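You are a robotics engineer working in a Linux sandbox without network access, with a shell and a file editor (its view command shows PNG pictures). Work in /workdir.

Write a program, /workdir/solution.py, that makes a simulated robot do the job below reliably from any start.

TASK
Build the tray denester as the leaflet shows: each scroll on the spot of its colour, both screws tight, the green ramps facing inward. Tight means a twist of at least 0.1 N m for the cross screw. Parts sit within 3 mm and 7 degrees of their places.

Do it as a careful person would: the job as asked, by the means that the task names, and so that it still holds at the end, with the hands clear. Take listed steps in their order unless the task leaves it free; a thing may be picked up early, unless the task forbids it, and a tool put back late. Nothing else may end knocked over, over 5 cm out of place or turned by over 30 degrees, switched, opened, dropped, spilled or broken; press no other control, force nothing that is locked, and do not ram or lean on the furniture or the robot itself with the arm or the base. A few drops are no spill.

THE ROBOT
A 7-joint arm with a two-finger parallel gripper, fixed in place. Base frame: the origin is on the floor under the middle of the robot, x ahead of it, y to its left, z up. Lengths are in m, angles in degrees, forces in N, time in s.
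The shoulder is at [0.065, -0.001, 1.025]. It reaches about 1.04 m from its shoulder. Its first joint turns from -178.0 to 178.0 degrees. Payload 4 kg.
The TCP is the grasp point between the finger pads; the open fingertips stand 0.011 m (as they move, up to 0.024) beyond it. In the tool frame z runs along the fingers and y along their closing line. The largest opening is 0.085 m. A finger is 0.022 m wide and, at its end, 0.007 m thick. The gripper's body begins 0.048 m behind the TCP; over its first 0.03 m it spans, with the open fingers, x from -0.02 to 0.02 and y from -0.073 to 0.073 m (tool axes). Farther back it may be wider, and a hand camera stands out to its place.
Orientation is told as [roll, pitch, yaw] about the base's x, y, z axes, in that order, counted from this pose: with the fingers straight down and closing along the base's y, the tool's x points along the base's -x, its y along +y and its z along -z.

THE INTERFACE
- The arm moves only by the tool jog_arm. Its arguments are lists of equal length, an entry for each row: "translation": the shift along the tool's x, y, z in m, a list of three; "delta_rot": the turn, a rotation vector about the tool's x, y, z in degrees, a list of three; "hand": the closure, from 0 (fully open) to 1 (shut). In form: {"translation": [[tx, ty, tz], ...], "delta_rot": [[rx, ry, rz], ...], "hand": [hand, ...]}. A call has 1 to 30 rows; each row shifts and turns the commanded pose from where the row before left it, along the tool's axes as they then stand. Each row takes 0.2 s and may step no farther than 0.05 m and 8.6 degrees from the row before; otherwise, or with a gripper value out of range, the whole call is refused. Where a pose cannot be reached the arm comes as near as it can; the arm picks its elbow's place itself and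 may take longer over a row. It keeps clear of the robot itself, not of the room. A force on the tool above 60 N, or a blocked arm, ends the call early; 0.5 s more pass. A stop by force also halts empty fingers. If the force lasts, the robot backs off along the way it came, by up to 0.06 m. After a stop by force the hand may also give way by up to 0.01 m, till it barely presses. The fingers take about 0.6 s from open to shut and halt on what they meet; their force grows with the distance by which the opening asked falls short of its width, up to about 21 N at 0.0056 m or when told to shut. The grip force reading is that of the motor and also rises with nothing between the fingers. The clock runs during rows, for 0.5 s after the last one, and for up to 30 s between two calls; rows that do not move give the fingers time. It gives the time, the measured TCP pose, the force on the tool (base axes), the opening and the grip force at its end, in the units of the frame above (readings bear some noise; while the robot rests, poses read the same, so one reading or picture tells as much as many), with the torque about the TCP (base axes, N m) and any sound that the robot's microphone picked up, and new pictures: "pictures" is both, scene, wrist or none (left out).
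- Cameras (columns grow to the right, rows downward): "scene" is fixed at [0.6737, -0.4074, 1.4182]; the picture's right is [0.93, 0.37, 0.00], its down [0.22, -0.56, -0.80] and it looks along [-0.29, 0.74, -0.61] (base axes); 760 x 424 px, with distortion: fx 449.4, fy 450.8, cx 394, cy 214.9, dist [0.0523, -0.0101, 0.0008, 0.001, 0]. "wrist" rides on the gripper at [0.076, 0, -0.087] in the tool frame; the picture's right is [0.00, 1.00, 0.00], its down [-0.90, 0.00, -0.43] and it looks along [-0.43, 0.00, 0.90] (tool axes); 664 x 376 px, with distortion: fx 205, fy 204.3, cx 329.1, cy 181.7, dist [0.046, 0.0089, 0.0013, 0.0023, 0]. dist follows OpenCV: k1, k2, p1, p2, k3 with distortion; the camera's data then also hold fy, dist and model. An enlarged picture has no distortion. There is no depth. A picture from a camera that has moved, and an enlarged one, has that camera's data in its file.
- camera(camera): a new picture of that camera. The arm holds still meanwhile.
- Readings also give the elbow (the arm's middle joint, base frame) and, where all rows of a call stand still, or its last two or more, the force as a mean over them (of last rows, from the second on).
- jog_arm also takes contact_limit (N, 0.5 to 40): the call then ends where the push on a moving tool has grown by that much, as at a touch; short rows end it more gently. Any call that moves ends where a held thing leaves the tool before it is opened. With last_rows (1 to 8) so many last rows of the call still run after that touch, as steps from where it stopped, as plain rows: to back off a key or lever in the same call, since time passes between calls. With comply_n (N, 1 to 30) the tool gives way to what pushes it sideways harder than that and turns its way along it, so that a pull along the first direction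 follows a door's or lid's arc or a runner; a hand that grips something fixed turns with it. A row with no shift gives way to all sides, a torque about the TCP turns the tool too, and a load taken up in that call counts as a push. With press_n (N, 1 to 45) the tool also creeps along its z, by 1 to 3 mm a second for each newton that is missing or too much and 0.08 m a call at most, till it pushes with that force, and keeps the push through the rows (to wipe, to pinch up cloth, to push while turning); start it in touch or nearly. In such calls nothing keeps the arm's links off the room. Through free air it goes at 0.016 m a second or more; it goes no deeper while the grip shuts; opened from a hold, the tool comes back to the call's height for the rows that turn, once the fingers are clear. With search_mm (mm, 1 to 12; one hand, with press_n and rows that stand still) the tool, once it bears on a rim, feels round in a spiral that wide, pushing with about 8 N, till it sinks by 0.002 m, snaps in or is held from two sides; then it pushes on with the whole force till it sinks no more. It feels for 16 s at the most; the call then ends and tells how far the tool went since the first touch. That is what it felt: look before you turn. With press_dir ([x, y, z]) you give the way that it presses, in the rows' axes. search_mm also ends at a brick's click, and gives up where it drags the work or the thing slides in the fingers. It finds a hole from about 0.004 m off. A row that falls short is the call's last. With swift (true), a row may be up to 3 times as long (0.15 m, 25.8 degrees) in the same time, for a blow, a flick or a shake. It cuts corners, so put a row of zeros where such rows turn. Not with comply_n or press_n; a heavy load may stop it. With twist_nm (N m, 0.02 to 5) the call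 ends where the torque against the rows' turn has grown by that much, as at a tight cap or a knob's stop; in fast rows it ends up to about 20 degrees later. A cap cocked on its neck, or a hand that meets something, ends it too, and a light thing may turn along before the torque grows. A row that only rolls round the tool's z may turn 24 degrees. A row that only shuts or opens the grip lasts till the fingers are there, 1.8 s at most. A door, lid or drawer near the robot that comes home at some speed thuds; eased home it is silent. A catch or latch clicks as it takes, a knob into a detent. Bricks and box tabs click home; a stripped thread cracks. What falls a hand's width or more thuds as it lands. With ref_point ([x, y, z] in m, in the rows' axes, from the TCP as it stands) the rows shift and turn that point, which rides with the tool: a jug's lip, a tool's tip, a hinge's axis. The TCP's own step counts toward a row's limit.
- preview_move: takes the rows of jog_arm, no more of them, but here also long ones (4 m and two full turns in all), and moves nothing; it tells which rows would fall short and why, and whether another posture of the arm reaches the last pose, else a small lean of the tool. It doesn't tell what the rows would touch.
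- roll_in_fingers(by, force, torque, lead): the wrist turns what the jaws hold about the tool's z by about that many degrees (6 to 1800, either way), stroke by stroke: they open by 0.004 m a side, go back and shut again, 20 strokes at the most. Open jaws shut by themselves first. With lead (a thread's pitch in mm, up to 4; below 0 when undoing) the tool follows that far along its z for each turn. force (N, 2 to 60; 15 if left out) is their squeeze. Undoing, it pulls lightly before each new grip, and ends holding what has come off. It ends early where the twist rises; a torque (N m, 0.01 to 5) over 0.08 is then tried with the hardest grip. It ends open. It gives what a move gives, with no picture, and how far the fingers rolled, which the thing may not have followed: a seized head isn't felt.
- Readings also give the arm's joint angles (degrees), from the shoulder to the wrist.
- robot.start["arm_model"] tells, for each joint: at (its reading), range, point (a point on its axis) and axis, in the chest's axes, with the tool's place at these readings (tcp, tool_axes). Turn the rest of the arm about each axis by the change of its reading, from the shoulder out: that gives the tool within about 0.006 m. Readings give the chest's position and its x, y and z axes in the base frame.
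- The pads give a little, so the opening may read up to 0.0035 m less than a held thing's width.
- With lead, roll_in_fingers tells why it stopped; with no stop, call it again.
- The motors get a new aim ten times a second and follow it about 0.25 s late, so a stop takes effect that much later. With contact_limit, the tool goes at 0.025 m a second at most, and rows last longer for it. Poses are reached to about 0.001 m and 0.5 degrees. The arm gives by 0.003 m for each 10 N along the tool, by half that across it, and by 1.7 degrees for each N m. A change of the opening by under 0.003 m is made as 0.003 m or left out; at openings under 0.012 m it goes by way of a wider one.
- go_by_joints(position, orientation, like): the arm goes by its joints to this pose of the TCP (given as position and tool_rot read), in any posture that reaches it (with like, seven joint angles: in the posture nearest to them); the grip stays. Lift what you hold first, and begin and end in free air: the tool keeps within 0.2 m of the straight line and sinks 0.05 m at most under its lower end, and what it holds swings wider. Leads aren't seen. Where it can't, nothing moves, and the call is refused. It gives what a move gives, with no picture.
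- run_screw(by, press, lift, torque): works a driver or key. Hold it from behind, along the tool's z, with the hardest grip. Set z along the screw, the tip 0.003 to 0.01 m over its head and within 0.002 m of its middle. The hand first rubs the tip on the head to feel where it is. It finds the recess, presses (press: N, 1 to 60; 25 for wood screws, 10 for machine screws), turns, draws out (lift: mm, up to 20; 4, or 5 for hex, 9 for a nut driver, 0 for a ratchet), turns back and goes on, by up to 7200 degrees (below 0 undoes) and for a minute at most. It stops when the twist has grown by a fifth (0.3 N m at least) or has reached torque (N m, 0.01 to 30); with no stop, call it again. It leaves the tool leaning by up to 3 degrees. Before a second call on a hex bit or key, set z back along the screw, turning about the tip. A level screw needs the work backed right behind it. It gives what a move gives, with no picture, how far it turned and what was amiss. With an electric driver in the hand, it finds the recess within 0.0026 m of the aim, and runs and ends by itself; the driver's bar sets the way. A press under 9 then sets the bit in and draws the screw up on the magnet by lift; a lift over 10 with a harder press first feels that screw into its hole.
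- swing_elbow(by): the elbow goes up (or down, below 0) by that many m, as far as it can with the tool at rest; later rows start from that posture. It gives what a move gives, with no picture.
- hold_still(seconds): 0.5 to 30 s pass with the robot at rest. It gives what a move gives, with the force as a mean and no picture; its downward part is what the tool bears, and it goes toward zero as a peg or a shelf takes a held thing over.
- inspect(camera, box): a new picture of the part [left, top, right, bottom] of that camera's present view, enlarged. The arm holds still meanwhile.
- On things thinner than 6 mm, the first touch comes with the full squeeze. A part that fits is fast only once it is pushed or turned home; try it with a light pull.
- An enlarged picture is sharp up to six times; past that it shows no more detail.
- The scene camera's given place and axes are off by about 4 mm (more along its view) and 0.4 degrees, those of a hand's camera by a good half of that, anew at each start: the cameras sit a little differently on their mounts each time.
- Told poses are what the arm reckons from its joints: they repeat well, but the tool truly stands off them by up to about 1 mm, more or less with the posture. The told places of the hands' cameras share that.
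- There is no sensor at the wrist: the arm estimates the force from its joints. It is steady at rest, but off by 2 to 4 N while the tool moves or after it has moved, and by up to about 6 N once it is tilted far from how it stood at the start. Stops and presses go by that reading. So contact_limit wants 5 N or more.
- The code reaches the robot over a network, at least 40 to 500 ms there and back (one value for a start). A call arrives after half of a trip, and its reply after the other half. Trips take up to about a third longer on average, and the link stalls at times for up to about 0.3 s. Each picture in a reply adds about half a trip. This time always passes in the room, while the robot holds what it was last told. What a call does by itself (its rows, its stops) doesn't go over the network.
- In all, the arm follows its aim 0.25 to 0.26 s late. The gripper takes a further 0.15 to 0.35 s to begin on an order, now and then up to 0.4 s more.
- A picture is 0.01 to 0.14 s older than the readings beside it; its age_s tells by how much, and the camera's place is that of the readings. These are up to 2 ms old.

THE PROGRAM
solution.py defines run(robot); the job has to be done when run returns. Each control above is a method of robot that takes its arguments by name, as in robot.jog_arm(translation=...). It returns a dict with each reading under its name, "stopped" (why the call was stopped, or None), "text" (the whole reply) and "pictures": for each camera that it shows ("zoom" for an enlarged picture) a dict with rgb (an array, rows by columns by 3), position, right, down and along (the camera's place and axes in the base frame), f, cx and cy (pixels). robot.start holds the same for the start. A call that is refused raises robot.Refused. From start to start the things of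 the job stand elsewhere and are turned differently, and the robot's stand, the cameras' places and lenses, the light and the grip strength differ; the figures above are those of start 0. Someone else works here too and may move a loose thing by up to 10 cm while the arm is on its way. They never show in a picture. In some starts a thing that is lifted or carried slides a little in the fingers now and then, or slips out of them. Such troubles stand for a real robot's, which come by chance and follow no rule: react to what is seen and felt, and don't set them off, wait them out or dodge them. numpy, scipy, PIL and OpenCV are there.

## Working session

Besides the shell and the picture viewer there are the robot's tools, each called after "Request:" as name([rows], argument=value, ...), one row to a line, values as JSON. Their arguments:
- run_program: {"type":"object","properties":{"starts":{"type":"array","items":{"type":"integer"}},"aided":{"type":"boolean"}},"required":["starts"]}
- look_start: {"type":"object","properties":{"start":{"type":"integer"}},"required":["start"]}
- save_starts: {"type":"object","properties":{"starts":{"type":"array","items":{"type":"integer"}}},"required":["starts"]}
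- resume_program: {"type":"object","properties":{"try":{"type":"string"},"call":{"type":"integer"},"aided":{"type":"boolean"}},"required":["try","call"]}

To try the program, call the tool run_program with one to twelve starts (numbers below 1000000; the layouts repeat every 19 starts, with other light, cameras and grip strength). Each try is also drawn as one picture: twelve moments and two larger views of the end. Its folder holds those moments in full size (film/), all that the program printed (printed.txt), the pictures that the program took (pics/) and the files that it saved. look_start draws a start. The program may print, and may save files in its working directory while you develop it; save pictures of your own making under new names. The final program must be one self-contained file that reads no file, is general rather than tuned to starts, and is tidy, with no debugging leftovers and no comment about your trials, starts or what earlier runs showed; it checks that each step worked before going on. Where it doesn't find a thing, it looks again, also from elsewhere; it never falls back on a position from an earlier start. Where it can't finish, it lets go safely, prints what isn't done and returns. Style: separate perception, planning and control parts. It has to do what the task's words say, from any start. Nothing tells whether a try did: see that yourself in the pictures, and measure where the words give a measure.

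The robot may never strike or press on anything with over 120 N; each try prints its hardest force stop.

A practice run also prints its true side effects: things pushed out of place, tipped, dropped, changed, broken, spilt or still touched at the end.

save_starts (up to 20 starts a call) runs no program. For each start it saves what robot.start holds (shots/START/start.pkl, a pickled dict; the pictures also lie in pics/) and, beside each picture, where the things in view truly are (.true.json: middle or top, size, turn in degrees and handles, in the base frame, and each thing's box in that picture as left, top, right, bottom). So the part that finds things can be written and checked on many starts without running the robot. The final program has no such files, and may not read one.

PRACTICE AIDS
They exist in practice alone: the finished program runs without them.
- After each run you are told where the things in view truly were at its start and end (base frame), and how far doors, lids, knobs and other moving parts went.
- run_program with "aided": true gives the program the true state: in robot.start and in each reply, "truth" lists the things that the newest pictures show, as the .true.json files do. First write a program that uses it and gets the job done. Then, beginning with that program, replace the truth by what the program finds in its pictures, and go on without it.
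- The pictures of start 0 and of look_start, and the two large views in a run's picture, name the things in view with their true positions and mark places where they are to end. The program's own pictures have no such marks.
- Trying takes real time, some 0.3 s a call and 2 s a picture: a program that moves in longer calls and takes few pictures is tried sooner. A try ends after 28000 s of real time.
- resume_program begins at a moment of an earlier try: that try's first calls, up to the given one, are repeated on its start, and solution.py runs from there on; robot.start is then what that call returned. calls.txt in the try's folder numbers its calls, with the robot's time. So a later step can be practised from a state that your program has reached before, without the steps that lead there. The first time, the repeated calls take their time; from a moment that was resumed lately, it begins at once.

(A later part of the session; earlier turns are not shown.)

```bash
cd /workdir; ls; wc -l src/*.py; diff -rq src src_034; ls runs | tail -15
```

```text
dev
pics
runs
shots
solution.py
src
src_027
src_030
src_031
src_034
start0
   324 src/a_geometry.py
   288 src/b_kit.py
   544 src/c_perception.py
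   466 src/d_planning.py
   139 src/e_control.py
   541 src/f_job.py
  2302 total
032_start62
032_start63
033_start58
034_start64
034_start65
034_start66
034_start67
034_start68
034_start69
034_start70
034_start71
034_start72
034_start73
034_start74
034_start75
```

```bash
cd /workdir; cat src/f_job.py
```

```text
# ======================================================================================
# The job
# ======================================================================================

ATTEMPTS = 10
NUDGES = [at(), at()] + [at(yaw=yaw) @ at(x=far) @ at(yaw=-yaw) for far, yaws in ((1.3, (0, 180, 90, 270)), (2.2, ROUND))
                         for yaw in yaws]
STROKE = 128.0  # the driver turns from this far to one side of the wrist's middle to the other
IN_HAND = (1.5, 0.7, 0.7, 0.01, 0.01, 0.7)  # how far a part may sit from where it was gripped
TIGHT = 0.3     # N m, with room for the arm's rough reading


class Scout:
    """Takes the hand round the bench and finds things."""

    def __init__(self, arm, workplace):
        self.arm, self.eyes, self.workplace = arm, Eyes(arm), workplace

    def travel(self, goal):
        """Takes the empty hand to a pose."""
        arm = self.arm
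        if arm.contorted:
            arm.straighten()
        arm.go(Planner(self.workplace).way(arm.aim, goal, arm.roll, arm.opening))
        arm.lift_elbow()

    def bring(self, part, place, above):
        """Carries a held part to above a place, and sees before each leg of the way whether it has slid."""
        arm, legs = self.arm, None
        while legs != []:
            held = self.look_at_held(part, IN_HAND)[0] if part.firm else part.held
            slid = has_slid(part.held, held)
            if slid or legs is None:
                part.held = held if slid else part.held
                planner, goal = Planner(self.workplace), place @ inverse(part.held)
                if slid and not planner.has_room(goal, arm.opening):
                    raise Trouble("it has slid in the fingers")
                legs = planner.low_way(arm.aim, raised(goal, above), arm.roll, arm.opening, part)
            arm.go(legs.pop(0), contact_limit=20)
        arm.lift_elbow()

    def stand_back(self, pose):
        """Goes to a pose to look from, or to above it if something stands there."""
        planner = Planner(self.workplace)
        self.travel(within_reach(planner.skimming([pose], hand_points(round(self.arm.opening)), 15)[0]))

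    def find_base(self):
        """Finds the base and, from three sides of it, how the hand's camera sits."""
        arm, eyes = self.arm, self.eyes
        for place in self.base_places():
            self.travel(look_pose(place))
            for guess, _ in spot(eyes.wrist(), BASE_PATTERN, at(*place), 250, range(0, 180, 3))[:1]:
                if guess[:3, 1] @ (guess[:3, 3] - SHOULDER) < 0:
                    guess = guess @ at(yaw=180)
                guess, views = raised(guess, PLATE_HEIGHT), []
                for yaw, height in ((0, 85), (0, 200), (-90, 140), (180, 200), (180, 85)):
                    arm.swing(within_reach(guess @ at(z=height, yaw=yaw) @ DOWN @ at(x=-35)))
                    views.append(eyes.wrist(BASE, guess, 12))
                try:
                    base, mount = calibrate(views, guess, eyes.mount)
                    base = raised(base, self.feel_post(base))
                except Trouble as trouble:
                    print(trouble)
                    continue
                self.workplace.base, eyes.mount = refine(views, base, mount, 0.01)
                return
        raise Trouble("the base wasn't found")

    def get_bearings(self):
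        """Finds all that stands on the bench; the leaflet from before and after the hand has gone aside to a board."""
        workplace, first = self.workplace, self.eyes.scene()
        self.arm.lift_elbow()
        self.find_base()
        self.locate(workplace.stage)
        workplace.leaflet = find_leaflet([first, self.eyes.scene()], raised(workplace.base, -PLATE_HEIGHT))
        for holder in sorted(workplace.holders[1:], key=lambda holder: holder.shape is not FRAME):
            with suppress(Trouble):
                self.locate(holder)

    def base_places(self):
        middle = at(*SHOULDER[:2], BENCH_HEIGHT)
        for guess, _ in spot(self.eyes.scene(), BASE_PATTERN, middle, 900, range(0, 180, 4), 5):
            yield guess[:3, 3]
        for yaw in (45, 0, 90, -45):
            yield (middle @ at(yaw=yaw) @ at(x=550))[:3, 3]

    def feel_post(self, base):
        """How much higher than thought the base is, by a touch on its near post."""
        touch = base @ at(*POST + FINGERTIP * UP, 180) @ DOWN
        self.arm.open_to(0)
        self.arm.move(raised(touch, 30))
        self.arm.settle(raised(touch, 14))
        height = self.arm.feel(raised(touch, -14), 6) - 14
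        self.arm.rise(30)
        self.arm.open_to(85)
        if height < -12:
            raise Trouble("the base's post wasn't felt")
        return height

    def pattern_of(self, holder):
        """A holder's colours; those of a board include what still stands on it."""
        return holder.pattern + [(part.kind.colour, part.rest[2, 3] + 25, [(*part.rest[:2, 3], 12, 12, 1)])
                                 for part in self.workplace.parts
                                 if part.holder is holder and holder.shape is BOARD and part.kind.colour and part.at_rest]

    def likely_places(self, holder):
        """Where it was last seen, where the scene camera suggests, and then all along the bench."""
        bench = raised(self.workplace.base, -PLATE_HEIGHT)
        if holder.pose is not None:
            yield holder.pose[:3, 3]
        for guess, score in spot(self.eyes.scene(), self.pattern_of(holder), bench, 600, range(0, 360, 6), 4):
            if score > 0.4:
                yield guess[:3, 3]
        for y, x in product((30, -110, 170), (330, -330)):
            yield (bench @ at(x, y))[:3, 3]

    def locate(self, holder):
        """Looks where a holder lies now; tells whether that is a new place."""
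        twins = [other.pose[:3, 3] for other in self.workplace.holders
                 if other is not holder and other.shape is holder.shape and other.pose is not None]
        for place in self.likely_places(holder):
            for _ in range(3):
                self.stand_back(look_pose(place))
                found = sight(self.eyes.wrist(), holder, self.pattern_of(holder), at(*place), 220)
                if found is None or any(length(found[:3, 3] - other) < 120 for other in twins):
                    break
                off, place = length(found[:3, 3] - place), found[:3, 3]
                if off < 70:
                    moved = holder.pose is None or (abs(untwist(inverse(holder.pose) @ found)) > (5, 5, 5, 2, 2, 2)).any()
                    holder.pose = found if moved else holder.pose
                    return moved
        raise Trouble(f"the {holder.name} wasn't found")

    def look_at(self, kind, guess, play):
        """The pose of a part that should be near `guess`, or None if it isn't there."""
        view = self.eyes.wrist(kind.shape, guess, 12)
        level = guess @ inverse(DRIVER_LYING) if kind is DRIVERS else guess
        search = span(7, 1), span(7, 1), [0], [0], [0], span(4, 2) if play[5] > 1 else [0]
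        pose, support = fit(view, kind.shape, guess, play, search, level)
        return pose if support > kind.clarity and has_colour(view, kind, pose) else None

    def look_at_held(self, part, play):
        """How a part sits in the hand, and the view, in which the part hides what lies behind it."""
        tool, shape = self.arm.pose, part.kind.whole
        view = self.eyes.wrist(shape, tool @ part.held, 18)
        pose, support = fit_held(view, part.kind, tool @ part.held, play)
        held = inverse(tool) @ pose if support > 0.4 else part.held
        if support < part.shown * (0.7 if has_slid(part.held, held) else 0.5):
            part.firm = False
            raise Trouble("it has shifted in the fingers")
        part.shown = max(part.shown, support)
        view.screens = [(shape, tool @ held)]
        return held, view

    def seat_offset(self, view, part):
        """How far a part's seat shows from where it should be."""
        workplace = self.workplace
        if part.kind is SCREWS:
            landmark, expected = BAR, workplace.base @ at(*part.seat[:2, 3], POST[2])
        else:
            landmark, expected = BASE, workplace.base
            view.screens += [(other.kind.shape, workplace.pose_of(other)) for other in workplace.parts if other.placed]
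        seen, support = fit(view, landmark, expected, (1, 1, 0.01, 0.01, 0.01, 0.01))
        return (seen[:2, 3] - expected[:2, 3]) * (support > 0.5)

    def look_at_tip(self, tip):
        """A view of the driver's tip over a bar, and the tip's place in the tool's frame, or None if it isn't near `tip`."""
        guess = self.arm.pose @ at(*tip) @ DOWN
        view = self.eyes.wrist(BIT, guess, 22)
        search = span(14, 0.5), span(2, 0.5), [0], [0], [0], [0]
        pose, support = fit(view, BIT, guess, (2, 1, 0.01, 0.01, 0.01, 0.01), search)
        return view, (inverse(self.arm.pose) @ pose)[:3, 3] if support > 0.6 else None

    def survey(self, part, point, shown, radius):
        """Looks at a disc of radius `shown` from three sides for a part whose middle is within `radius` of it.

        Gives the views and what they suggest, the likeliest first.
        """
        workplace, views = self.workplace, []
        for pose in survey_poses(point):
            self.stand_back(pose)
            views.append(self.eyes.wrist(Shape(marks=[circle(0, 0, 0, shown, 10)]), at(*point), 0))
        relief = workplace.relief(part.holder if part.kind is FRAMES else None)
        return views, recognise(views, part.kind, point, radius, relief, workplace.niches(part))

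    def search(self, part):
        """The pose of a part that isn't where it belongs: looks round where it was last, then farther off."""
        kind, workplace = part.kind, self.workplace
        self.arm.open_to(85)
        for holder in workplace.holders:
            if holder.shape is BOARD or holder.pose is None:
                with suppress(Trouble):
                    self.locate(holder)
        radius, size = min(45 * (1 + kind.astray.cell), 140), length(np.ptp(kind.whole.surface, axis=0)) / 2
        doubtful = []
        for point in search_points(part.last_near, radius):
            guesses = [pose for merit, pose in self.survey(part, point, radius, radius)[1] if merit > 0.4]
            middles = [carry(pose, kind.whole.middle[None])[0] for pose in guesses]
            for k in thinned(middles, 30)[:2] if middles else ():
                views, found = self.survey(part, middles[k], size + 25, 20 + 0.4 * size)
                for merit, pose in found[:1]:
                    if kind in SCROLLS.values() and pose[2, 2] > 0.9:
                        pose = with_spin(views, kind, pose)
                    doubtful.append((merit - 0.1 * sum(length(middles[k] - miss) < 15 + size / 2 for miss in part.misses), pose))
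                    if doubtful[-1][0] > 0.6:
                        return pose
        merit, pose = max(doubtful, key=lambda pair: pair[0], default=(0, None))
        if merit < 0.42:
            raise Lost(f"the {kind.name} wasn't found")
        return pose

    def find(self, part):
        if not part.at_rest:
            return part.kind.astray.righted(self.search(part))
        self.arm.open_to(part.kind.width + APPROACH_GAP)
        self.locate(part.holder)
        return self.workplace.pose_of(part)


class Job:
    """Handles the parts and the driver."""

    def __init__(self, robot):
        self.arm, self.workplace = Arm(robot), Workplace()
        self.scout = Scout(self.arm, self.workplace)
        self.loose = [part for part in self.workplace.parts if part.kind is SCREWS]
        self.chances = 0  # after how many more troubles what is held may stay in the hand

    # ---- Taking and setting down

    def grasp(self, part, grip, way_out=()):
        """Comes down on a part from above it, takes it, draws it along a way if there is one, and lifts it off."""
        arm, pose = self.arm, grip.tool @ grip.held
        part.last_near = carry(pose, part.kind.whole.middle[None])[0]
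        self.workplace.failed.append(grip.tool)
        arm.settle(raised(grip.tool, 36))
        if arm.feel(grip.tool, 10) > 3:
            raise Trouble("the fingers met something on their way down")
        if not arm.close_on(grip.width):
            part.misses.append(part.last_near)
            arm.open_to(grip.opening)
            raise Trouble("the fingers didn't close on it")
        self.workplace.failed.pop()
        part.held, part.firm, part.shown, part.last_near = inverse(arm.pose) @ pose, True, 0.0, None
        self.chances = 2
        if way_out:
            arm.follow(way_out, contact_limit=15)
        arm.rise(CLEARANCE + 1 + part.kind.astray.hole)

    def pick(self, part, pose):
        """Takes a part that stands upright, after a last look at it; tells whether there is a grip for that."""
        kind, planner = part.kind, Planner(self.workplace, part)
        grip = planner.driver_grip(pose) if kind is DRIVERS else planner.upright_grip(part, pose)
        if grip is None:
            return False
        self.arm.open_to(grip.opening)
        self.scout.travel(within_reach(raised(grip.tool, HOVER)))
        seen, at_rest = self.scout.look_at(kind, pose, kind.play), part.at_rest
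        if seen is None and at_rest:
            part.last_near = carry(pose, kind.whole.middle[None])[0]
            if self.scout.locate(part.holder):
                part.last_near = None
            raise Trouble("it isn't where it was")
        if at_rest:
            part.rest = inverse(part.holder.pose) @ seen
        if seen is not None:
            grip.tool = seen @ inverse(grip.held)
        self.grasp(part, grip)
        return True

    def lower_into(self, part, place, depth, seat):
        """Carries a held part over a place and feels it in by `depth`; `seat` tells whether that is its seat."""
        arm, scout = self.arm, self.scout
        nudges = NUDGES[:2] + [at(yaw=yaw) for yaw in (7, -7) if part.kind in SCROLLS.values()] + NUDGES[2:]
        scout.bring(part, place, depth + CLEARANCE)
        for nudge in nudges[:8] if seat else nudges:
            held, view = scout.look_at_held(part, IN_HAND if seat else (0.7, 0.7, 0.7, 0.01, 2, 0.5))
            slid, part.held = has_slid(part.held, held), held
            goal = at(*scout.seat_offset(view, part) if seat else ()) @ place @ nudge @ inverse(held)
            if slid:
                if not Planner(self.workplace).has_room(goal, arm.opening):
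                    raise Trouble("it has slid in the fingers")
                arm.rise(max(goal[2, 3] + depth + CLEARANCE - arm.aim[2, 3], 0))
            arm.settle(raised(goal, depth + 4))
            if arm.feel(raised(goal, -3), 8) < 5:
                return
            arm.move(raised(goal, depth + CLEARANCE), 6)
        self.workplace.failed.append(goal)
        raise Trouble("it doesn't go in")

    def set_down(self, part, place):
        """Carries a held part over a place and lowers it till it rests there."""
        self.scout.bring(part, place, CLEARANCE + 3)
        self.arm.feel(raised(place @ inverse(part.held), -6 if part.firm else -45), 6)

    def release(self, part):
        """Opens the hand and takes it off; till it is seen, the part is only known to be near."""
        arm = self.arm
        part.last_near, part.held = carry(arm.pose @ part.held, part.kind.whole.middle[None])[0], None
        arm.open_to((arm.load or part.kind.width) + RELEASE_GAP)
        if abs(arm.aim[2, 1]) > 0.4:
            arm.move(arm.aim @ at(z=-30), 6)
        arm.rise(55, 10)

    def put_back(self, part):
        """Takes a held part back to its holder, and into its hole there if it is known how it is held."""
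        astray, arm = part.kind.astray, self.arm
        above, here = astray.fall if part.firm else astray.hole, (arm.pose @ part.held)[:3, 3]
        homes = [(cost + 0.05 * length(home[:3, 3] - here), home) for cost, home in self.workplace.homes(part)]
        slack = 10 if part.kind is DRIVERS else 4
        home, _ = Planner(self.workplace).setting(Grip(None, part.held, arm.load, None), homes, above, slack)
        if home is None:
            raise Trouble("it can't go back to its holder as it is held")
        if astray.hole and part.firm:
            self.lower_into(part, raised(home, above), astray.hole - above, False)
            self.release(part)
            part.rest, part.last_near = inverse(part.holder.pose) @ home, None
        else:
            self.set_down(part, raised(home, above))
            self.release(part)

    def retrieve(self, part, pose):
        """Takes a stray part back to its holder, or else moves it to where it can be taken better."""
        arm, planner = self.arm, Planner(self.workplace, part)
        part.last_near = carry(pose, part.kind.whole.middle[None])[0]
        grip, laid = planner.retrieval(part, pose)
        if grip is None:
            self.drag(part, planner.dragging(part, pose))
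            return
        arm.open_to(grip.opening)
        self.scout.travel(within_reach(raised(grip.tool, 45)))
        self.grasp(part, grip, planner.freeing(part, grip))
        if laid is None:
            self.put_back(part)
        else:
            self.set_down(part, laid)
            self.release(part)

    def drag(self, part, poses):
        """Draws a part into the open under the shut fingertips."""
        if poses is None:
            part.misses.append(part.last_near)
            raise Trouble("the fingers can't get at it")
        arm, (start, end) = self.arm, poses
        self.workplace.failed.append(start)
        arm.open_to(0)
        self.scout.travel(within_reach(raised(start, 30)))
        pressing = arm.feel(raised(start, -5), 6) - 7.5
        arm.follow([raised(start, pressing)], loaded=True)
        arm.follow(route(arm.aim, raised(end, pressing), 3), loaded=True, contact_limit=15)
        arm.rise(40)

    def recover(self, part):
        """Gets the hand clear after a trouble. What it still holds is kept, to be put back, or lowered and let go."""
        arm = self.arm
        arm.pause()
        holds = part.held is not None and arm.closure == 1 and arm.opening > 2.5
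        if holds and self.chances > 0:
            self.chances -= 1
            if not (arm.load and part.firm):
                part.held, part.firm, arm.load = sunk(part, arm.pose, arm.opening), False, arm.opening
            arm.rise(CLEARANCE)
            return
        arm.load = None
        if part.held is not None:
            part.last_near, part.held = carry(arm.pose @ part.held, part.kind.whole.middle[None])[0], None
        if holds:
            arm.feel(raised(arm.aim, BENCH_HEIGHT + FINGERTIP - arm.aim[2, 3]), 6)
            arm.open_to(arm.opening + APPROACH_GAP)
        arm.rise(40)

    def persist(self, part, step):
        """Repeats a step with a part till the step tells that it is done."""
        troubled = False
        for _ in range(ATTEMPTS):
            try:
                if troubled:
                    self.recover(part)
                troubled = False
                if step(part):
                    return
            except Trouble as trouble:
                print(f"The {part.kind.name}: {trouble}.")
                troubled = True
        self.chances = 0
        self.recover(part)
        raise Lost(f"the {part.kind.name} gave too much trouble")

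    # ---- The parts

    def sits(self, part, pose):
        """Whether a part at this pose is in its seat."""
        off = inverse(self.workplace.base @ part.seat) @ pose
        turned = min(abs(wrapped(yaw_of(off) - spin)) for spin in part.kind.spins)
        return (length(off[:2, 3]) < 3 and -7 < off[2, 3] < 3 and angle_between(off[:3, 2], UP) < 6
                and (part.kind.astray.round or turned < 6))

    def fit_part(self, part):
        """One go at bringing a part to its seat; tells whether it is seen there."""
        kind, workplace, scout = part.kind, self.workplace, self.scout
        if part.held is not None:
            self.put_back(part)
            return False
        pose = scout.find(part)
        if not self.sits(part, pose):
            if not self.pick(part, pose):
                self.retrieve(part, pose)
                return False
            seat, _ = Planner(workplace).seating(part, part.held)
            if seat is None:
                raise Trouble("its seat is out of reach as it is held")
            self.lower_into(part, seat, kind.depth, True)
            if kind is SCREWS:
                self.arm.roll_in(1620)
                seat = raised(seat, -3)
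            self.release(part)
            pose = scout.look_at(kind, seat, np.maximum(kind.play, (0, 0, 2, 0, 0, 0)))
        if pose is None or not self.sits(part, pose):
            raise Trouble("it doesn't show in its seat")
        part.placed, part.last_near = True, None
        return True

    # ---- The driver

    def swing_driver(self, driver, slant):
        """Swings the driver between the pads to a slant."""
        arm, base = self.arm, self.workplace.base
        if abs(slant_of(driver.held)) > 30:
            self.scout.bring(driver, pivot_poses(base, driver.held, slant)[0] @ driver.held, 0)
        held = driver.held
        above, beside, *swing = pivot_poses(base, held, slant)
        arm.swing(above)
        arm.settle(beside, 10)
        arm.move(swing[0], 5)
        arm.follow(swing[1:])
        driver.held, driver.shown = turned_about(pivot_of(held), (0, slant_of(held) - slant, 0), held), 0.0
        arm.rise(62, 15)

    def gauge(self, driver, screw):
        """Touches the bar beside a screw to note where the driver's tip is; gives the screw's foot on the bar."""
        arm, base, tip = self.arm, self.workplace.base, driver.held[:3, 3]
        frame = driving_frame(carry(base, np.array([[18, screw.seat[1, 3], BAR_TOP]]))[0], yaw_of(base), tip)
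        arm.swing(driving_pose(frame, tip, 14))
        _, seen = self.scout.look_at_tip(tip)
        tip = tip if seen is None else seen
        arm.settle(driving_pose(frame, tip, 12))
        view, tip = self.scout.look_at_tip(tip + (arm.feel(driving_pose(frame, tip, -10), 6) - 10) * UP)
        arm.rise(14)
        if tip is None:
            raise Trouble("its tip doesn't show where it should")
        driver.held[:3, 3] = tip
        seat = raised(base @ screw.seat, -3.5)
        head, support = fit(view, SCREW, seat, (1, 1, 0.01, 0.01, 0.01, 0.01),
                            (span(3, 0.5), span(3, 0.5), [0], [0], [0], [0]))
        return np.r_[(head if support > 0.6 else seat)[:2, 3], frame[2, 3]]

    def drive(self, foot, tip):
        """One stroke of the driver; tells whether the screw is tight after it."""
        arm = self.arm
        frame = driving_frame(foot, bearing(foot - SHOULDER) - 180, tip)
        arm.swing(driving_pose(frame, tip, 12, STROKE))
        arm.settle(driving_pose(frame, tip, 12, STROKE))
        pressing = arm.feel(driving_pose(frame, tip, -4, STROKE), 6) - 9
        arm.follow([driving_pose(frame, tip, pressing, STROKE)], loaded=True)
        stopped = arm.follow([driving_pose(frame, tip, pressing - (STROKE - yaw) / 360, yaw)
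                              for yaw in np.linspace(STROKE, -STROKE, 31)[1:]], loaded=True, twist_nm=0.3)
        tight = False
        if stopped:
            yaw = yaw_of(inverse(frame) @ arm.pose @ DOWN)
            for more in (0, 6, 12, 18, 24, 30):
                arm.follow([driving_pose(frame, tip, pressing - 0.7, yaw - more)], loaded=True)
                tight = arm.twist_felt() > TIGHT and more > 0
                if tight:
                    break
            arm.follow([driving_pose(frame, tip, pressing, yaw - more + 4)], loaded=True)
        arm.move(raised(arm.aim, 12 - pressing), 3)
        return tight

    def tighten(self, driver, screw):
        for _ in range(4):
            foot = self.gauge(driver, screw)
            if any(self.drive(foot, driver.held[:3, 3]) for _ in range(3)):
                self.loose.remove(screw)
                return

    def lies_home(self, driver, pose):
        home = driver.holder.pose @ DRIVER_LYING
        off = np.diff(carry(np.array([home, pose]), DRIVER.middle[None]), axis=0)
        return length(off) < 40 and angle_between(home[:3, 2], pose[:3, 2]) < 15 and pose[2, 3] < BENCH_HEIGHT + 15

    def use_driver(self, driver):
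        """One go at tightening the screws and laying the driver back; tells whether all that is done."""
        if driver.held is None:
            pose = self.scout.find(driver)
            if not self.loose and self.lies_home(driver, pose):
                driver.last_near = None
                return True
            if not (self.loose and self.pick(driver, pose)):
                driver.rest = Planner(self.workplace, driver).roomy_rest(driver)
                self.retrieve(driver, pose)
                return False
            self.swing_driver(driver, 0)
            for screw in list(self.loose):
                self.tighten(driver, screw)
        home = self.workplace.pose_of(driver)
        if driver.firm and abs(slant_of(driver.held)) < 30:
            grip = Planner(self.workplace).driver_grip(home)
            self.swing_driver(driver, 90 if grip is None else slant_of(grip.held))
        self.put_back(driver)
        if self.scout.look_at(DRIVERS, home, DRIVERS.play) is None:
            return False
        driver.last_near = None
        return not self.loose

    def tighten_screws(self):
        try:
            self.persist(self.workplace.driver, self.use_driver)
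        except Lost:
            if self.loose:
                raise
            print("The driver isn't back in its place.")

    def build(self):
        self.scout.get_bearings()
        for part in self.workplace.parts:
            if part.kind is GUIDES and self.loose:
                self.tighten_screws()
            self.persist(part, self.fit_part)
        self.scout.stand_back(look_pose(self.workplace.base[:3, 3]))


def run(robot):
    job = Job(robot)
    try:
        job.build()
    except (Trouble, Lost) as trouble:
        missing = [part.kind.name for part in job.workplace.parts if not part.placed]
        print(f"Not finished: {trouble}. Not in place: {', '.join(missing) or 'nothing'}. "
              f"Screws not tight: {len(job.loose)}.")
```

```bash
cd /workdir; cat src/d_planning.py
```

```text
# ======================================================================================
# Planning
# ======================================================================================

SHOULDER = np.array([60.0, 0.0, 1025.0])
UPPER_ARM, FOREARM = 420.8, 314.3
WRIST = 309.0          # from the TCP back to the wrist's middle
REACH = 728.0          # from the shoulder to the wrist's middle
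EASY_REACH = 716.0
CLEAR_HEIGHT = BENCH_HEIGHT + 214
HOVER = 70.0
CLEARANCE = 7.0        # a part is carried this low, so that a slip does it no harm
APPROACH_GAP = 13.0    # how much wider than a part the fingers come down
NARROW_GAP = 6.0       # the same where there is little room
RELEASE_GAP = 9.0
NEVER = 1000.0         # the cost of what can't be done


def wrist_of(tool):
    return tool[:3, 3] - WRIST * tool[:3, 2] - SHOULDER


def stretch(tool):
    x, y, z = wrist_of(tool)
    return np.hypot(np.hypot(x, y) - 5, z)


def lean_and_heading(tool):
    """A hand's orientation as a turn about the upright, followed by a lean about a level axis."""
    lean = unit(np.cross(-UP, tool[:3, 2])) * angle_between(-UP, tool[:3, 2])
    return lean, yaw_of(inverse(turn(*lean)) @ tool @ DOWN)


def roll_of(tool):
    """About where the last joint stands."""
    return wrapped(180 - bearing(wrist_of(tool)) + lean_and_heading(tool)[1])


def wrist_joints(tool):
    """How far the last three joints are turned, with the elbow straight up."""
    wrist = wrist_of(tool)
    side, far = unit(np.cross(UP, wrist)), length(wrist)
    drop = np.arccos(np.clip((far ** 2 + FOREARM ** 2 - UPPER_ARM ** 2) / (2 * far * FOREARM), -1, 1))
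    forearm = np.cos(drop) * unit(wrist) + np.sin(drop) * np.cross(side, unit(wrist))
    hinge = np.cross(forearm, tool[:3, 2])
    return angle_between(side, hinge), angle_between(forearm, tool[:3, 2]), angle_between(hinge, -tool[:3, 1])


def strain(tool, rise, may_flip):
    """How awkward it is for the arm to come down by `rise` to a pose; a nearly straight wrist may flip over there."""
    near, far = sorted((stretch(tool), stretch(raised(tool, rise))))
    swivel, bend, roll = wrist_joints(tool)
    if may_flip and swivel > 95 and bend < 60:
        swivel, roll = 95, 180 - roll
    roll = max(roll, abs(roll_of(tool)))
    excess = np.maximum([2 * (far - EASY_REACH), roll - 125, swivel - 65, bend - 105, 35 - bend], 0)
    return 0.5 * excess.sum() + 0.03 * roll + NEVER * (far > REACH or near < 330 or roll > 165 or bend > 116 or swivel > 95)


def within_reach(tool):
    """The pose, drawn toward the robot as far as it has to be."""
    x, y, z = wrist_of(tool)
    excess = np.hypot(x, y) - 5 - np.sqrt(max(REACH ** 2 - z ** 2, 0))
    return at(*-max(excess, 0) * unit(np.array([x, y]))) @ tool


def route(start, goal, step, roll=None):
    """Poses on the straight way to a goal. With `roll`, where the last joint stands, it turns as that joint can."""
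    (lean_0, heading_0), (lean_1, heading_1) = lean_and_heading(start), lean_and_heading(goal)
    rough = 0 if roll is None else roll_of(goal) - roll + wrapped(bearing(wrist_of(goal)) - bearing(wrist_of(start)))
    sweep = rough + wrapped(heading_1 - heading_0 - rough)
    shift = goal[:3, 3] - start[:3, 3]
    count = int(max(length(shift) / step, np.hypot(length(lean_1 - lean_0), sweep) / 7.5)) + 1
    return [at(*start[:3, 3] + share * shift) @ turn(*lean_0 + share * (lean_1 - lean_0))
            @ at(yaw=heading_0 + share * sweep) @ DOWN for share in np.arange(1, count + 1) / count]


def joined(corners, step):
    """Poses within reach on the straight ways from each corner to the next."""
    return [within_reach(pose) for a, b in zip(corners, corners[1:]) for pose in route(a, b, step)]


def share_turned(points, ends, stretch_turned):
    """How much of its turn a thing has made at points between two ends, if it turns along a stretch (0 to 1) of the way."""
    behind, ahead = (length(points[:, :2] - end[:2], axis=1) + 1e-6 for end in ends)
    return np.interp(behind / (behind + ahead), stretch_turned, (0, 1))


def has_slid(before, after):
    """Whether a part sits clearly otherwise in the fingers than before."""
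    return (abs(untwist(at(z=-14) @ after @ inverse(before) @ at(z=14))) > (2.5, 2.5, 2, 4, 4, 4)).any()


def sunk(part, tool, opening):
    """How low a part that has given way may hang in the fingers; the frame swings down once they are on its faces."""
    pose, pads = tool @ part.held, (tool @ at(z=14))[:3, 3]
    if part.kind is FRAMES and part.firm and opening < 15:
        aside = tool[:3, 1] * np.sign(part.held[1, 3])
        pose = turned_about(pads, 90 * np.cross(UP, aside), pose)
    return inverse(tool) @ raised(pose, -20)


def look_pose(point, distance=330.0):
    """A pose from which the hand's camera has a point well in view, leaning only if it is far."""
    outward = at(*point, bearing(point - SHOULDER) + 180) @ DOWN
    for lean in range(0, 41, 5):
        tool = outward @ turn(y=lean) @ at(-25, 0, 87 - distance)
        if stretch(tool) < EASY_REACH:
            break
    return within_reach(tool)


def home_posture(tool):
    """A pose high up and near the robot on a hand's side of it, and the arm's usual joint angles there."""
    side = bearing(tool[:3, 3] - SHOULDER)
    return at(*SHOULDER, side) @ at(440, 0, 50, 180) @ DOWN, [side, 20, 0, 85, 0, 75, 0]


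def survey_poses(point):
    """Poses from which the hand's camera sees a point from three sides."""
    above = at(*point[:2], max(CLEAR_HEIGHT, point[2] + 100), bearing(point - SHOULDER) + 180)
    return [above @ at(yaw=yaw) @ DOWN @ at(x=60) for yaw in (-115, 0, 115)]


def search_points(point, radius):
    """A point, and points round it that are far enough from the robot, for views of this radius."""
    point = np.r_[point[:2], BENCH_HEIGHT + 30]
    ring = [point + 1.6 * radius * at(yaw=bearing(point - SHOULDER) + yaw)[:3, 0] for yaw in (0, 60, -60, 120, -120, 180)]
    return [point] + [other for other in ring if length((other - SHOULDER)[:2]) > 300]


def easiest(options, burden):
    """The one of (cost, option) pairs that costs least with its burden, and that sum."""
    best, least = None, NEVER
    for cost, option in sorted(options, key=lambda pair: pair[0]):
        if cost < least:
            cost += burden(option)
            if cost < least:
                best, least = option, cost
    return best, least


def slant_of(held):
    """By how much the held driver points aside from the fingers, away from the hand's camera."""
    return np.degrees(np.arctan2(held[0, 2], -held[2, 2]))


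def pivot_of(held):
    """The point of the held driver's axis that lies between the pads."""
    tip, axis = held[:3, 3], held[:3, 2]
    return tip + axis * ((13 * UP - tip) @ axis)


def pivot_poses(base, held, slant):
    """The hand's poses that swing the driver between the pads to a slant, its tip against a slot's wall.

    The first two lead down into the base's opening and the last one leads off the wall.
    """
    pivot = pivot_of(held)
    side, arm_length = np.sign(slant_of(held) - slant), length(pivot - held[:3, 3]) - 7

    def pose(angle, back=0.0):
        tip_way = turn(y=-angle / 3)[:3, :3] @ -UP
        point = np.array([side * (SLOT_WALL - 3 - back), 0, 8]) - arm_length * tip_way
        return base @ at(*point) @ DOWN @ turn(y=2 * angle / 3) @ at(*-pivot)

    angles = np.linspace(slant_of(held), slant, 3 + int(abs(slant_of(held) - slant) / 4))
    return [raised(pose(angles[0], 20), 55), pose(angles[0], 20)] + [pose(a) for a in angles] + [pose(slant, 12)]


def driving_frame(point, yaw, tip):
    """A frame at a point whose z leads up to the wrist: upright, or leaning just enough to reach."""
    outward = unit((point - SHOULDER) * [1, 1, 0])
    for lean in np.arange(0, 6, 0.5):
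        frame = at(*point) @ turn(*lean * np.cross(outward, UP)) @ at(yaw=yaw)
        if stretch(driving_pose(frame, tip, 14)) < REACH - 3:
            break
    return frame


def driving_pose(frame, tip, height, yaw=0.0):
    """The hand's pose with both its wrist and the driver's tip on the z axis of a frame."""
    aligned = turn(*np.degrees(np.cross(unit(tip + WRIST * UP), UP)))
    return frame @ at(z=height, yaw=yaw) @ DOWN @ aligned @ at(*-tip)


class Workplace:
    """What is known of where things are."""

    def __init__(self):
        self.base = self.leaflet = None
        self.parts, self.driver = parts_list(), driver_part()
        self.holders = list(dict.fromkeys(part.holder for part in self.parts + [self.driver]))
        self.stage = self.holders[0]  # the flat board, on which parts are laid to be gripped anew
        self.failed = []              # the hand's poses at which something went wrong

    def pose_of(self, part):
        return self.base @ part.seat if part.placed else part.holder.pose @ part.rest

    def relief(self, *left_out):
        holders = [holder for holder in self.holders if holder.pose is not None]
        parts = [part for part in self.parts + [self.driver] if part.placed or part.at_rest and part.holder in holders]
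        return Relief([(shape, pose) for shape, pose in ((BASE, self.base), (LEAFLET, self.leaflet)) if pose is not None]
                      + [(holder.body, holder.pose) for holder in holders if holder.body and holder not in left_out]
                      + [(part.kind.whole, self.pose_of(part)) for part in parts if part not in left_out], BENCH_HEIGHT)

    def niches(self, part):
        """The poses in which a part reaches into other things: the empty seats and holes for its kind."""
        like = [other for other in self.parts if other.kind is part.kind]
        depths = (0, -2.5, -5) if part.kind is SCREWS else (0,)
        return ([raised(self.base @ other.seat, depth) for other in like if not other.placed for depth in depths]
                + [other.holder.pose @ other.rest for other in like if not other.at_rest])

    def homes(self, part):
        """The poses, with costs, in which a part can go back into its holder or into a like part's empty place."""
        places = [other.rest for other in self.parts + [self.driver] if other.kind is part.kind and not other.at_rest]
        lies = [(0.03 * abs(way), at(yaw=way)) for way in part.kind.astray.ways]
        if part.kind is FRAMES and not part.firm:
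            lies += [(0.5 * tilt, at(yaw=way) @ FRAME.resting(turn(*tilt * axis)))
                     for way, tilt, axis in product((0, 180), (25, 40, 55), np.r_[np.eye(3)[:2], -np.eye(3)[:2]])]
        return [(cost, part.holder.pose @ place @ lie) for place, (cost, lie) in product(places, lies)]


@dataclass(eq=False)
class Grip:
    """The hand at `tool` closes from `opening` to `width` on a part, which then sits in it as `held`."""
    tool: np.ndarray
    held: np.ndarray
    width: float
    opening: float


class Planner:
    """Chooses grips and ways among the things of a workplace, as they stand."""

    def __init__(self, workplace, *left_out):
        self.workplace, self.relief = workplace, workplace.relief(*left_out)

    def way(self, start, goal, roll, opening):
        """Poses on the way of the empty hand, high up."""
        track = [start] + route(start, goal, 30, roll)
        poses = self.skimming(track, hand_points(round(opening)), 15, CLEAR_HEIGHT - FINGERTIP)
        return joined([start, poses[0]] + poses + [poses[-1], goal], 45)

    def low_way(self, start, goal, roll, opening, part):
        """The legs of the way on which a held part has the least far to fall; each climb ends a leg."""
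        body = carry(part.held, part.kind.whole.surface)
        points, middle = np.vstack([hand_points(round(opening)), body]), body.mean(0)
        points -= 0.03 * length(np.cross(points, start[2, :3]), axis=1)[:, None] * start[2, :3]  # what juts out droops
        ends = carry(np.array([start, goal]), middle[None])[:, 0]
        turns = [start] + route(start, goal, length((goal - start)[:3, 3]) / 200 + 1e-3, roll)
        turns = np.array([rigid(pose[:3, :3], -pose[:3, :3] @ middle) for pose in turns])
        options = [(*self.valley(ends, turns, stretch_turned, points, body), stretch_turned)
                   for stretch_turned in ((0, 1), (0.45, 1), (0, 0.55))]
        _, path, stretch_turned = min(options, key=lambda option: option[0] + 300 * (1 - np.ptp(option[2])))
        passed = np.r_[0, np.cumsum(length(np.diff(path, axis=0), axis=1) + 1e-6)]
        swing = sum(length(untwist(inverse(a) @ b)[3:]) for a, b in zip(turns, turns[1:]))
        marks = np.linspace(0, passed[-1], 2 + int(max(passed[-1] / 7, swing / 4)))
        places = np.column_stack([np.interp(marks, passed, column) for column in path.T])
        shares = np.sort(share_turned(places, ends, stretch_turned)) if passed[-1] > 60 else marks / marks[-1]
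        poses = [at(*place, BENCH_HEIGHT) @ turns[round(share * (len(turns) - 1))] for place, share in zip(places, shares)]
        poses = self.skimming(poses, points, CLEARANCE)
        rises = np.r_[99, np.diff(carry(np.array(poses), middle[None])[:, 0, 2]), 99]
        legs, last = [[]], start
        for k, pose in enumerate(poses + [goal]):
            if k % 2 == 0 or k >= len(poses) or abs(rises[k:k + 2]).max() > 1.5:
                legs[-1], last = legs[-1] + joined([last, pose], 20), pose
            if 4 < k < len(poses) - 4 and rises[k] > 5 and rises[k + 1:k + 4].max() < 5:
                legs.append([])
        return legs

    def valley(self, ends, turns, stretch_turned, points, body):
        """The path in x and y of a carried body's middle that keeps it lowest over what is under it, with its cost.

        `points` are those of the hand and the body; `turns` bring them about that middle along a stretch of the way.
        """
        low, high = ends.min(0) - 130, ends.max(0) + 130
        cells = np.array(list(product(np.arange(low[0], high[0], 10), np.arange(low[1], high[1], 10), [0.0])))
        stages, prices = np.round(12 * share_turned(cells, ends, stretch_turned)), np.zeros(len(cells))
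        for stage in np.unique(stages):
            chosen, pose = stages == stage, turns[round(stage / 12 * (len(turns) - 1))]
            places, around, under = cells[chosen][:, None], carry(pose, points[::2]), carry(pose, some(body, 60))
            heights = (self.relief.height(places + around, 12) - around[:, 2]).max(1) + CLEARANCE
            ground = self.relief.height(places + under)
            fall = heights + under[:, 2].min() - ground.mean(1) + ground.std(1)
            cells[chosen, 2] = heights
            far = length(cells[chosen] + wrist_of(pose), axis=1)
            prices[chosen] = 1 + np.minimum(fall / 12, 4.5) ** 2 + 30 * ((far > REACH) | (far < 340))
        toward_edge = np.maximum(np.ptp(body, axis=0)[:2].max() / 2 - 120 - carry(inverse(self.workplace.base), cells)[:, 1], 0)
        first, last = cKDTree(cells[:, :2]).query(ends[:, :2])[1]
        cost, path = cheapest_path(cells, prices + (toward_edge / 25) ** 2, first, last, 15)
        path = np.pad(np.vstack([ends[:1], path[1:-1], ends[1:]])[:, :2], ((6, 6), (0, 0)), "reflect", reflect_type="odd")
        return cost, gaussian_filter1d(path, 1.3, axis=0)[6:-6]

    def skimming(self, poses, points, clearance, floor=0.0):
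        """Poses, raised till points of the tool's frame pass over the relief by a clearance, and over a floor."""
        heights = np.array([pose[2, 3] for pose in poses])
        for _ in range(2):
            moved = [carry(within_reach(raised(pose, height - pose[2, 3])), points) for pose, height in zip(poses, heights)]
            heights += [max(clearance - self.relief.headroom(there, 5), floor - there[:, 2].min(), 0) for there in moved]
        heights = grey_closing(maximum_filter1d(heights, 3), 3)
        return [raised(pose, height - pose[2, 3]) for pose, height in zip(poses, heights)]

    def lack(self, tool, *openings):
        """By how much the hand has to be raised from a pose to touch nothing."""
        return max(0, 1.5 - min(self.relief.headroom(carry(tool, hand_points(round(opening))), 2) for opening in openings))

    def has_room(self, tool, opening):
        """Whether the hand can get to a pose and open there."""
        return strain(tool, 20, True) < NEVER and self.lack(tool, opening, opening + RELEASE_GAP) < 4

    def burden(self, tool, rise, opening, may_flip=False):
        """How awkward, how cramped and how doubtful it is for the hand to come down by `rise` to a pose."""
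        cost = strain(tool, rise, may_flip)
        if cost >= NEVER:
            return cost
        near = self.relief.points[length(self.relief.points - tool[:3, 3], axis=1) < 220]
        gap = min(hand_gap(carry(inverse(raised(tool, height)), near), opening).min(initial=99)
                  for height in (0, 15, 30, 50, 70))
        failures = sum(length(untwist(inverse(tool) @ other)) < 20 for other in self.workplace.failed)
        return cost + 4 * max(5 - gap, 0) + 30 * failures

    def seating(self, part, held):
        """The easiest of the poses in which a held part fits its seat, and its burden."""
        kind, seat = part.kind, self.workplace.base @ part.seat
        return easiest([(0, seat @ at(yaw=spin)) for spin in kind.spins],
                       lambda pose: self.burden(pose @ inverse(held), kind.depth + 15, kind.width + RELEASE_GAP))

    def upright_grip(self, part, pose):
        """The grip that is easiest both for taking a part that stands upright and for seating it, or None."""
        kind, options = part.kind, []
        for (hand, cost), gap in product(kind.grips, (APPROACH_GAP, NARROW_GAP)):
            lack = self.lack(pose @ hand, kind.width + gap, kind.width)
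            tool = raised(pose @ hand, lack)
            if lack < kind.astray.shallower and angle_between(pose[:3, 2], UP) < 8:
                options.append((cost + 2 * lack + 3 * (APPROACH_GAP - gap),
                                Grip(tool, inverse(tool) @ pose, kind.width, kind.width + gap)))
        return easiest(options, lambda grip: self.burden(grip.tool, HOVER, grip.opening) + self.seating(part, grip.held)[1])[0]

    def driver_grip(self, pose):
        """A grip across the handle of the driver that lies on the bench, with the hand's camera over its butt, or None."""
        opening, options, ground = DRIVER_WIDTH + APPROACH_GAP, [], pose @ inverse(DRIVER_LYING)
        if ground[2, 3] > BENCH_HEIGHT + 6 or angle_between(ground[:3, 2], UP) > 8:
            return None
        tips = np.array([(11 * i, (opening / 2 + 7) * j, 23.3) for i, j in CORNERS])
        for roll, pitch in product(span(21, 3), span(24, 6)):
            hand = at(z=16.2) @ DOWN @ turn(x=roll) @ turn(y=pitch)
            pad = max(10, (2.5 - carry(hand, tips)[:, 2].min()) / -hand[2, 2])
            tool = ground @ hand @ at(z=-pad)
            if pad < 19 and self.lack(tool, opening) < 3:
                options.append((0.3 * np.hypot(roll, pitch) + pad, Grip(tool, inverse(tool) @ pose, DRIVER_WIDTH, opening)))
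        return easiest(options, lambda grip: self.burden(grip.tool, 40, opening))[0]

    def roomy_rest(self, driver):
        """The driver's pose on its spot, shifted a little if the hand has no room to grip it there."""
        for shift in sorted((np.array(shift) for shift in product(span(20, 5), repeat=2) if length(shift) < 23), key=length):
            rests = [at(*shift + spare * unit(shift)) @ DRIVER_LYING for spare in (0, 8)]
            poses = [driver.holder.pose @ rest for rest in rests]
            if self.relief.headroom(carry(poses[1], DRIVER.surface), 5) > -2 and all(map(self.driver_grip, poses)):
                return rests[1]
        return DRIVER_LYING

    def loose_grips(self, kind, pose, pinches, rolls=(0,)):
        """The grips, with costs, that the hand has room for on a part in any pose.

        They close along a line that is off level by one of `rolls`; the pads turn the part to it.
        """
        found, pose = [], kind.astray.righted(pose)
        for (frame, width, pinch_cost), roll in product(pinches, rolls):
            point, line = (pose @ frame)[:3, 3], (pose @ frame)[:3, 1]
            tilt, across = 90 - angle_between(line, UP) - roll, unit(np.cross(UP, line))
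            taken = turned_about(point, tilt * across, pose)
            if kind.astray.round and pose[2, 2] < 0.7:
                taken = taken @ at(yaw=yaw_of(frame))
            body, upright = carry(taken, kind.whole.surface[::3]), at(*point) @ turn(*-roll * across)
            ways = product((APPROACH_GAP, NARROW_GAP), (-90, 90), span(63, 9), span(10.5, 3.5))
            for gap, side, pitch, shift in ways if abs(tilt) < 35 else ():
                opening = width + gap + (0 if kind.astray.round else 0.3) * abs(tilt)
                tool = upright @ at(yaw=bearing(line) + side) @ at(x=shift) @ DOWN @ turn(y=pitch) @ at(z=-12)
                tool = raised(tool, max(self.lack(tool, opening, width) - 1, 0))
                x, _, z = carry(inverse(tool), point[None])[0]
                bite = min(11 - abs(x), 23.3 - z)
                if bite >= 2 and hand_gap(carry(inverse(tool), body), 85).min() > 2:
                    cost = pinch_cost + 0.3 * (abs(tilt) + abs(roll)) + APPROACH_GAP - gap + 0.005 * pitch ** 2 + 40 / bite
                    found.append((cost + self.burden(tool, 40, opening), Grip(tool, inverse(tool) @ taken, width, opening)))
        return [(cost, grip) for cost, grip in found if cost < NEVER]

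    def setting(self, grip, goals, above, slack=0.0):
        """The easiest of the goals over which, by `above`, a gripped part can be let go, and its burden.

        With `slack`, the hand may come that much nearer to things than is planned for.
        """
        def burden(goal):
            tool, opening = raised(goal, above) @ inverse(grip.held), grip.width + RELEASE_GAP
            lean = angle_between(tool[:3, 2], -UP)
            if lean > 66 + slack or stretch(tool) > REACH or self.lack(raised(tool, slack), opening, grip.width) > 0.5:
                return NEVER
            return 0.005 * lean ** 2 + self.burden(tool, 40, opening, True)

        return easiest(goals, burden)

    def homing(self, part, grips):
        """The easiest of the grips with which a part goes back to its holder, and that burden."""
        homes, above = self.workplace.homes(part), part.kind.astray.fall
        upright = [(cost, grip) for cost, grip in grips
                   if angle_between((homes[0][1] @ inverse(grip.held))[:3, 2], -UP) < 66]
        return easiest(upright, lambda grip: self.setting(grip, homes, above)[1])

    def layings(self, part):
        """The poses, with costs, in which a part can lie on the flat board to be gripped anew."""
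        kind, board, found = part.kind, self.workplace.stage.pose, []
        for (rank, lie), x, y, yaw in product(enumerate(kind.astray.lays), (99, 33, -33), (-35, 20), range(0, 360, 30)):
            pose = board @ at(x, y, 20, yaw) @ kind.whole.resting(lie)
            if self.relief.headroom(carry(pose, kind.whole.surface), 12) > -1:
                found.append((10 * rank + 0.05 * abs(x) + 0.1 * abs(y) + 15 * abs(pose[:3, 2] @ board[:3, 1]), pose))
        return found

    def retrieval(self, part, pose):
        """How to take a stray part, and the pose in which to lay it down if that grip can't take it home."""
        kind = part.kind
        grips = self.loose_grips(kind, pose, kind.astray.pinches, span(20, 10) if kind is DRIVERS else (0,))
        grips = grips or self.loose_grips(kind, pose, kind.astray.pinches, (-8, 8, -16, 16))
        grip, _ = self.homing(part, grips)
        if grip is not None:
            return grip, None
        layings = self.layings(part)
        for _ in range(8):
            grip, _ = easiest(grips, lambda grip: self.setting(grip, layings, 0, 3)[1])
            if grip is None:
                break
            goal, _ = self.setting(grip, layings, 0, 3)
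            if self.homing(part, self.loose_grips(kind, goal, kind.astray.pinches[:2]))[0] is not None:
                return grip, goal
            layings = [(cost, other) for cost, other in layings if not np.allclose(other[:3, :3], goal[:3, :3])]
        return None, None

    def freeing(self, part, grip):
        """Poses of the hand that draw a gripped part out from under the base's plate, if it reaches in there."""
        body = carry(grip.held, part.kind.whole.surface[::2])
        if self.relief.headroom(carry(grip.tool, body)) < -8:
            moves = product(span(80, 8), span(80, 8), (1, 14, 28), span(45, 15))
            for *shift, yaw in sorted(moves, key=length):
                goal = at(*shift) @ turned_about(grip.tool[:3, 3], (0, 0, yaw), grip.tool)
                if self.relief.headroom(carry(goal, body), 3) > -2 and stretch(goal) < REACH:
                    way = route(grip.tool, goal, 3)
                    if all(self.relief.admits(carry(pose, body), 4) and self.lack(pose, grip.width) < 1 for pose in way):
                        return way
        return []

    def dragging(self, part, pose):
        """Where the shut fingers press on a part that they can't grip, and where they draw it to, or None."""
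        body = carry(pose, part.kind.whole.surface)
        top, axis = body[body[:, 2] > body[:, 2].max() - 2].mean(0), pose[:3, np.argmax(part.kind.astray.extent)]
        options = []
        for way, yaw in product(range(0, 360, 30), ROUND):
            toward = at(yaw=way)[:3, 0]
            tool = at(*top + 3 * toward + FINGERTIP * UP, yaw) @ DOWN
            end = at(*30 * toward) @ tool
            if min(self.relief.headroom(body + far * toward) for far in (10, 20, 30)) > -3:
                there = body + 30 * toward
                crowding = np.mean(self.relief.height(there, 20) > there[:, 2] + 2)
                cost = 60 * crowding + 15 * abs(axis @ toward) - 10 * toward @ self.workplace.base[:3, 1]
                options.append((30 + cost + NEVER * (self.lack(tool, 0) + self.lack(end, 0) > 0), (tool, end)))
        return easiest(options, lambda option: self.burden(option[0], 40, 0))[0]
```

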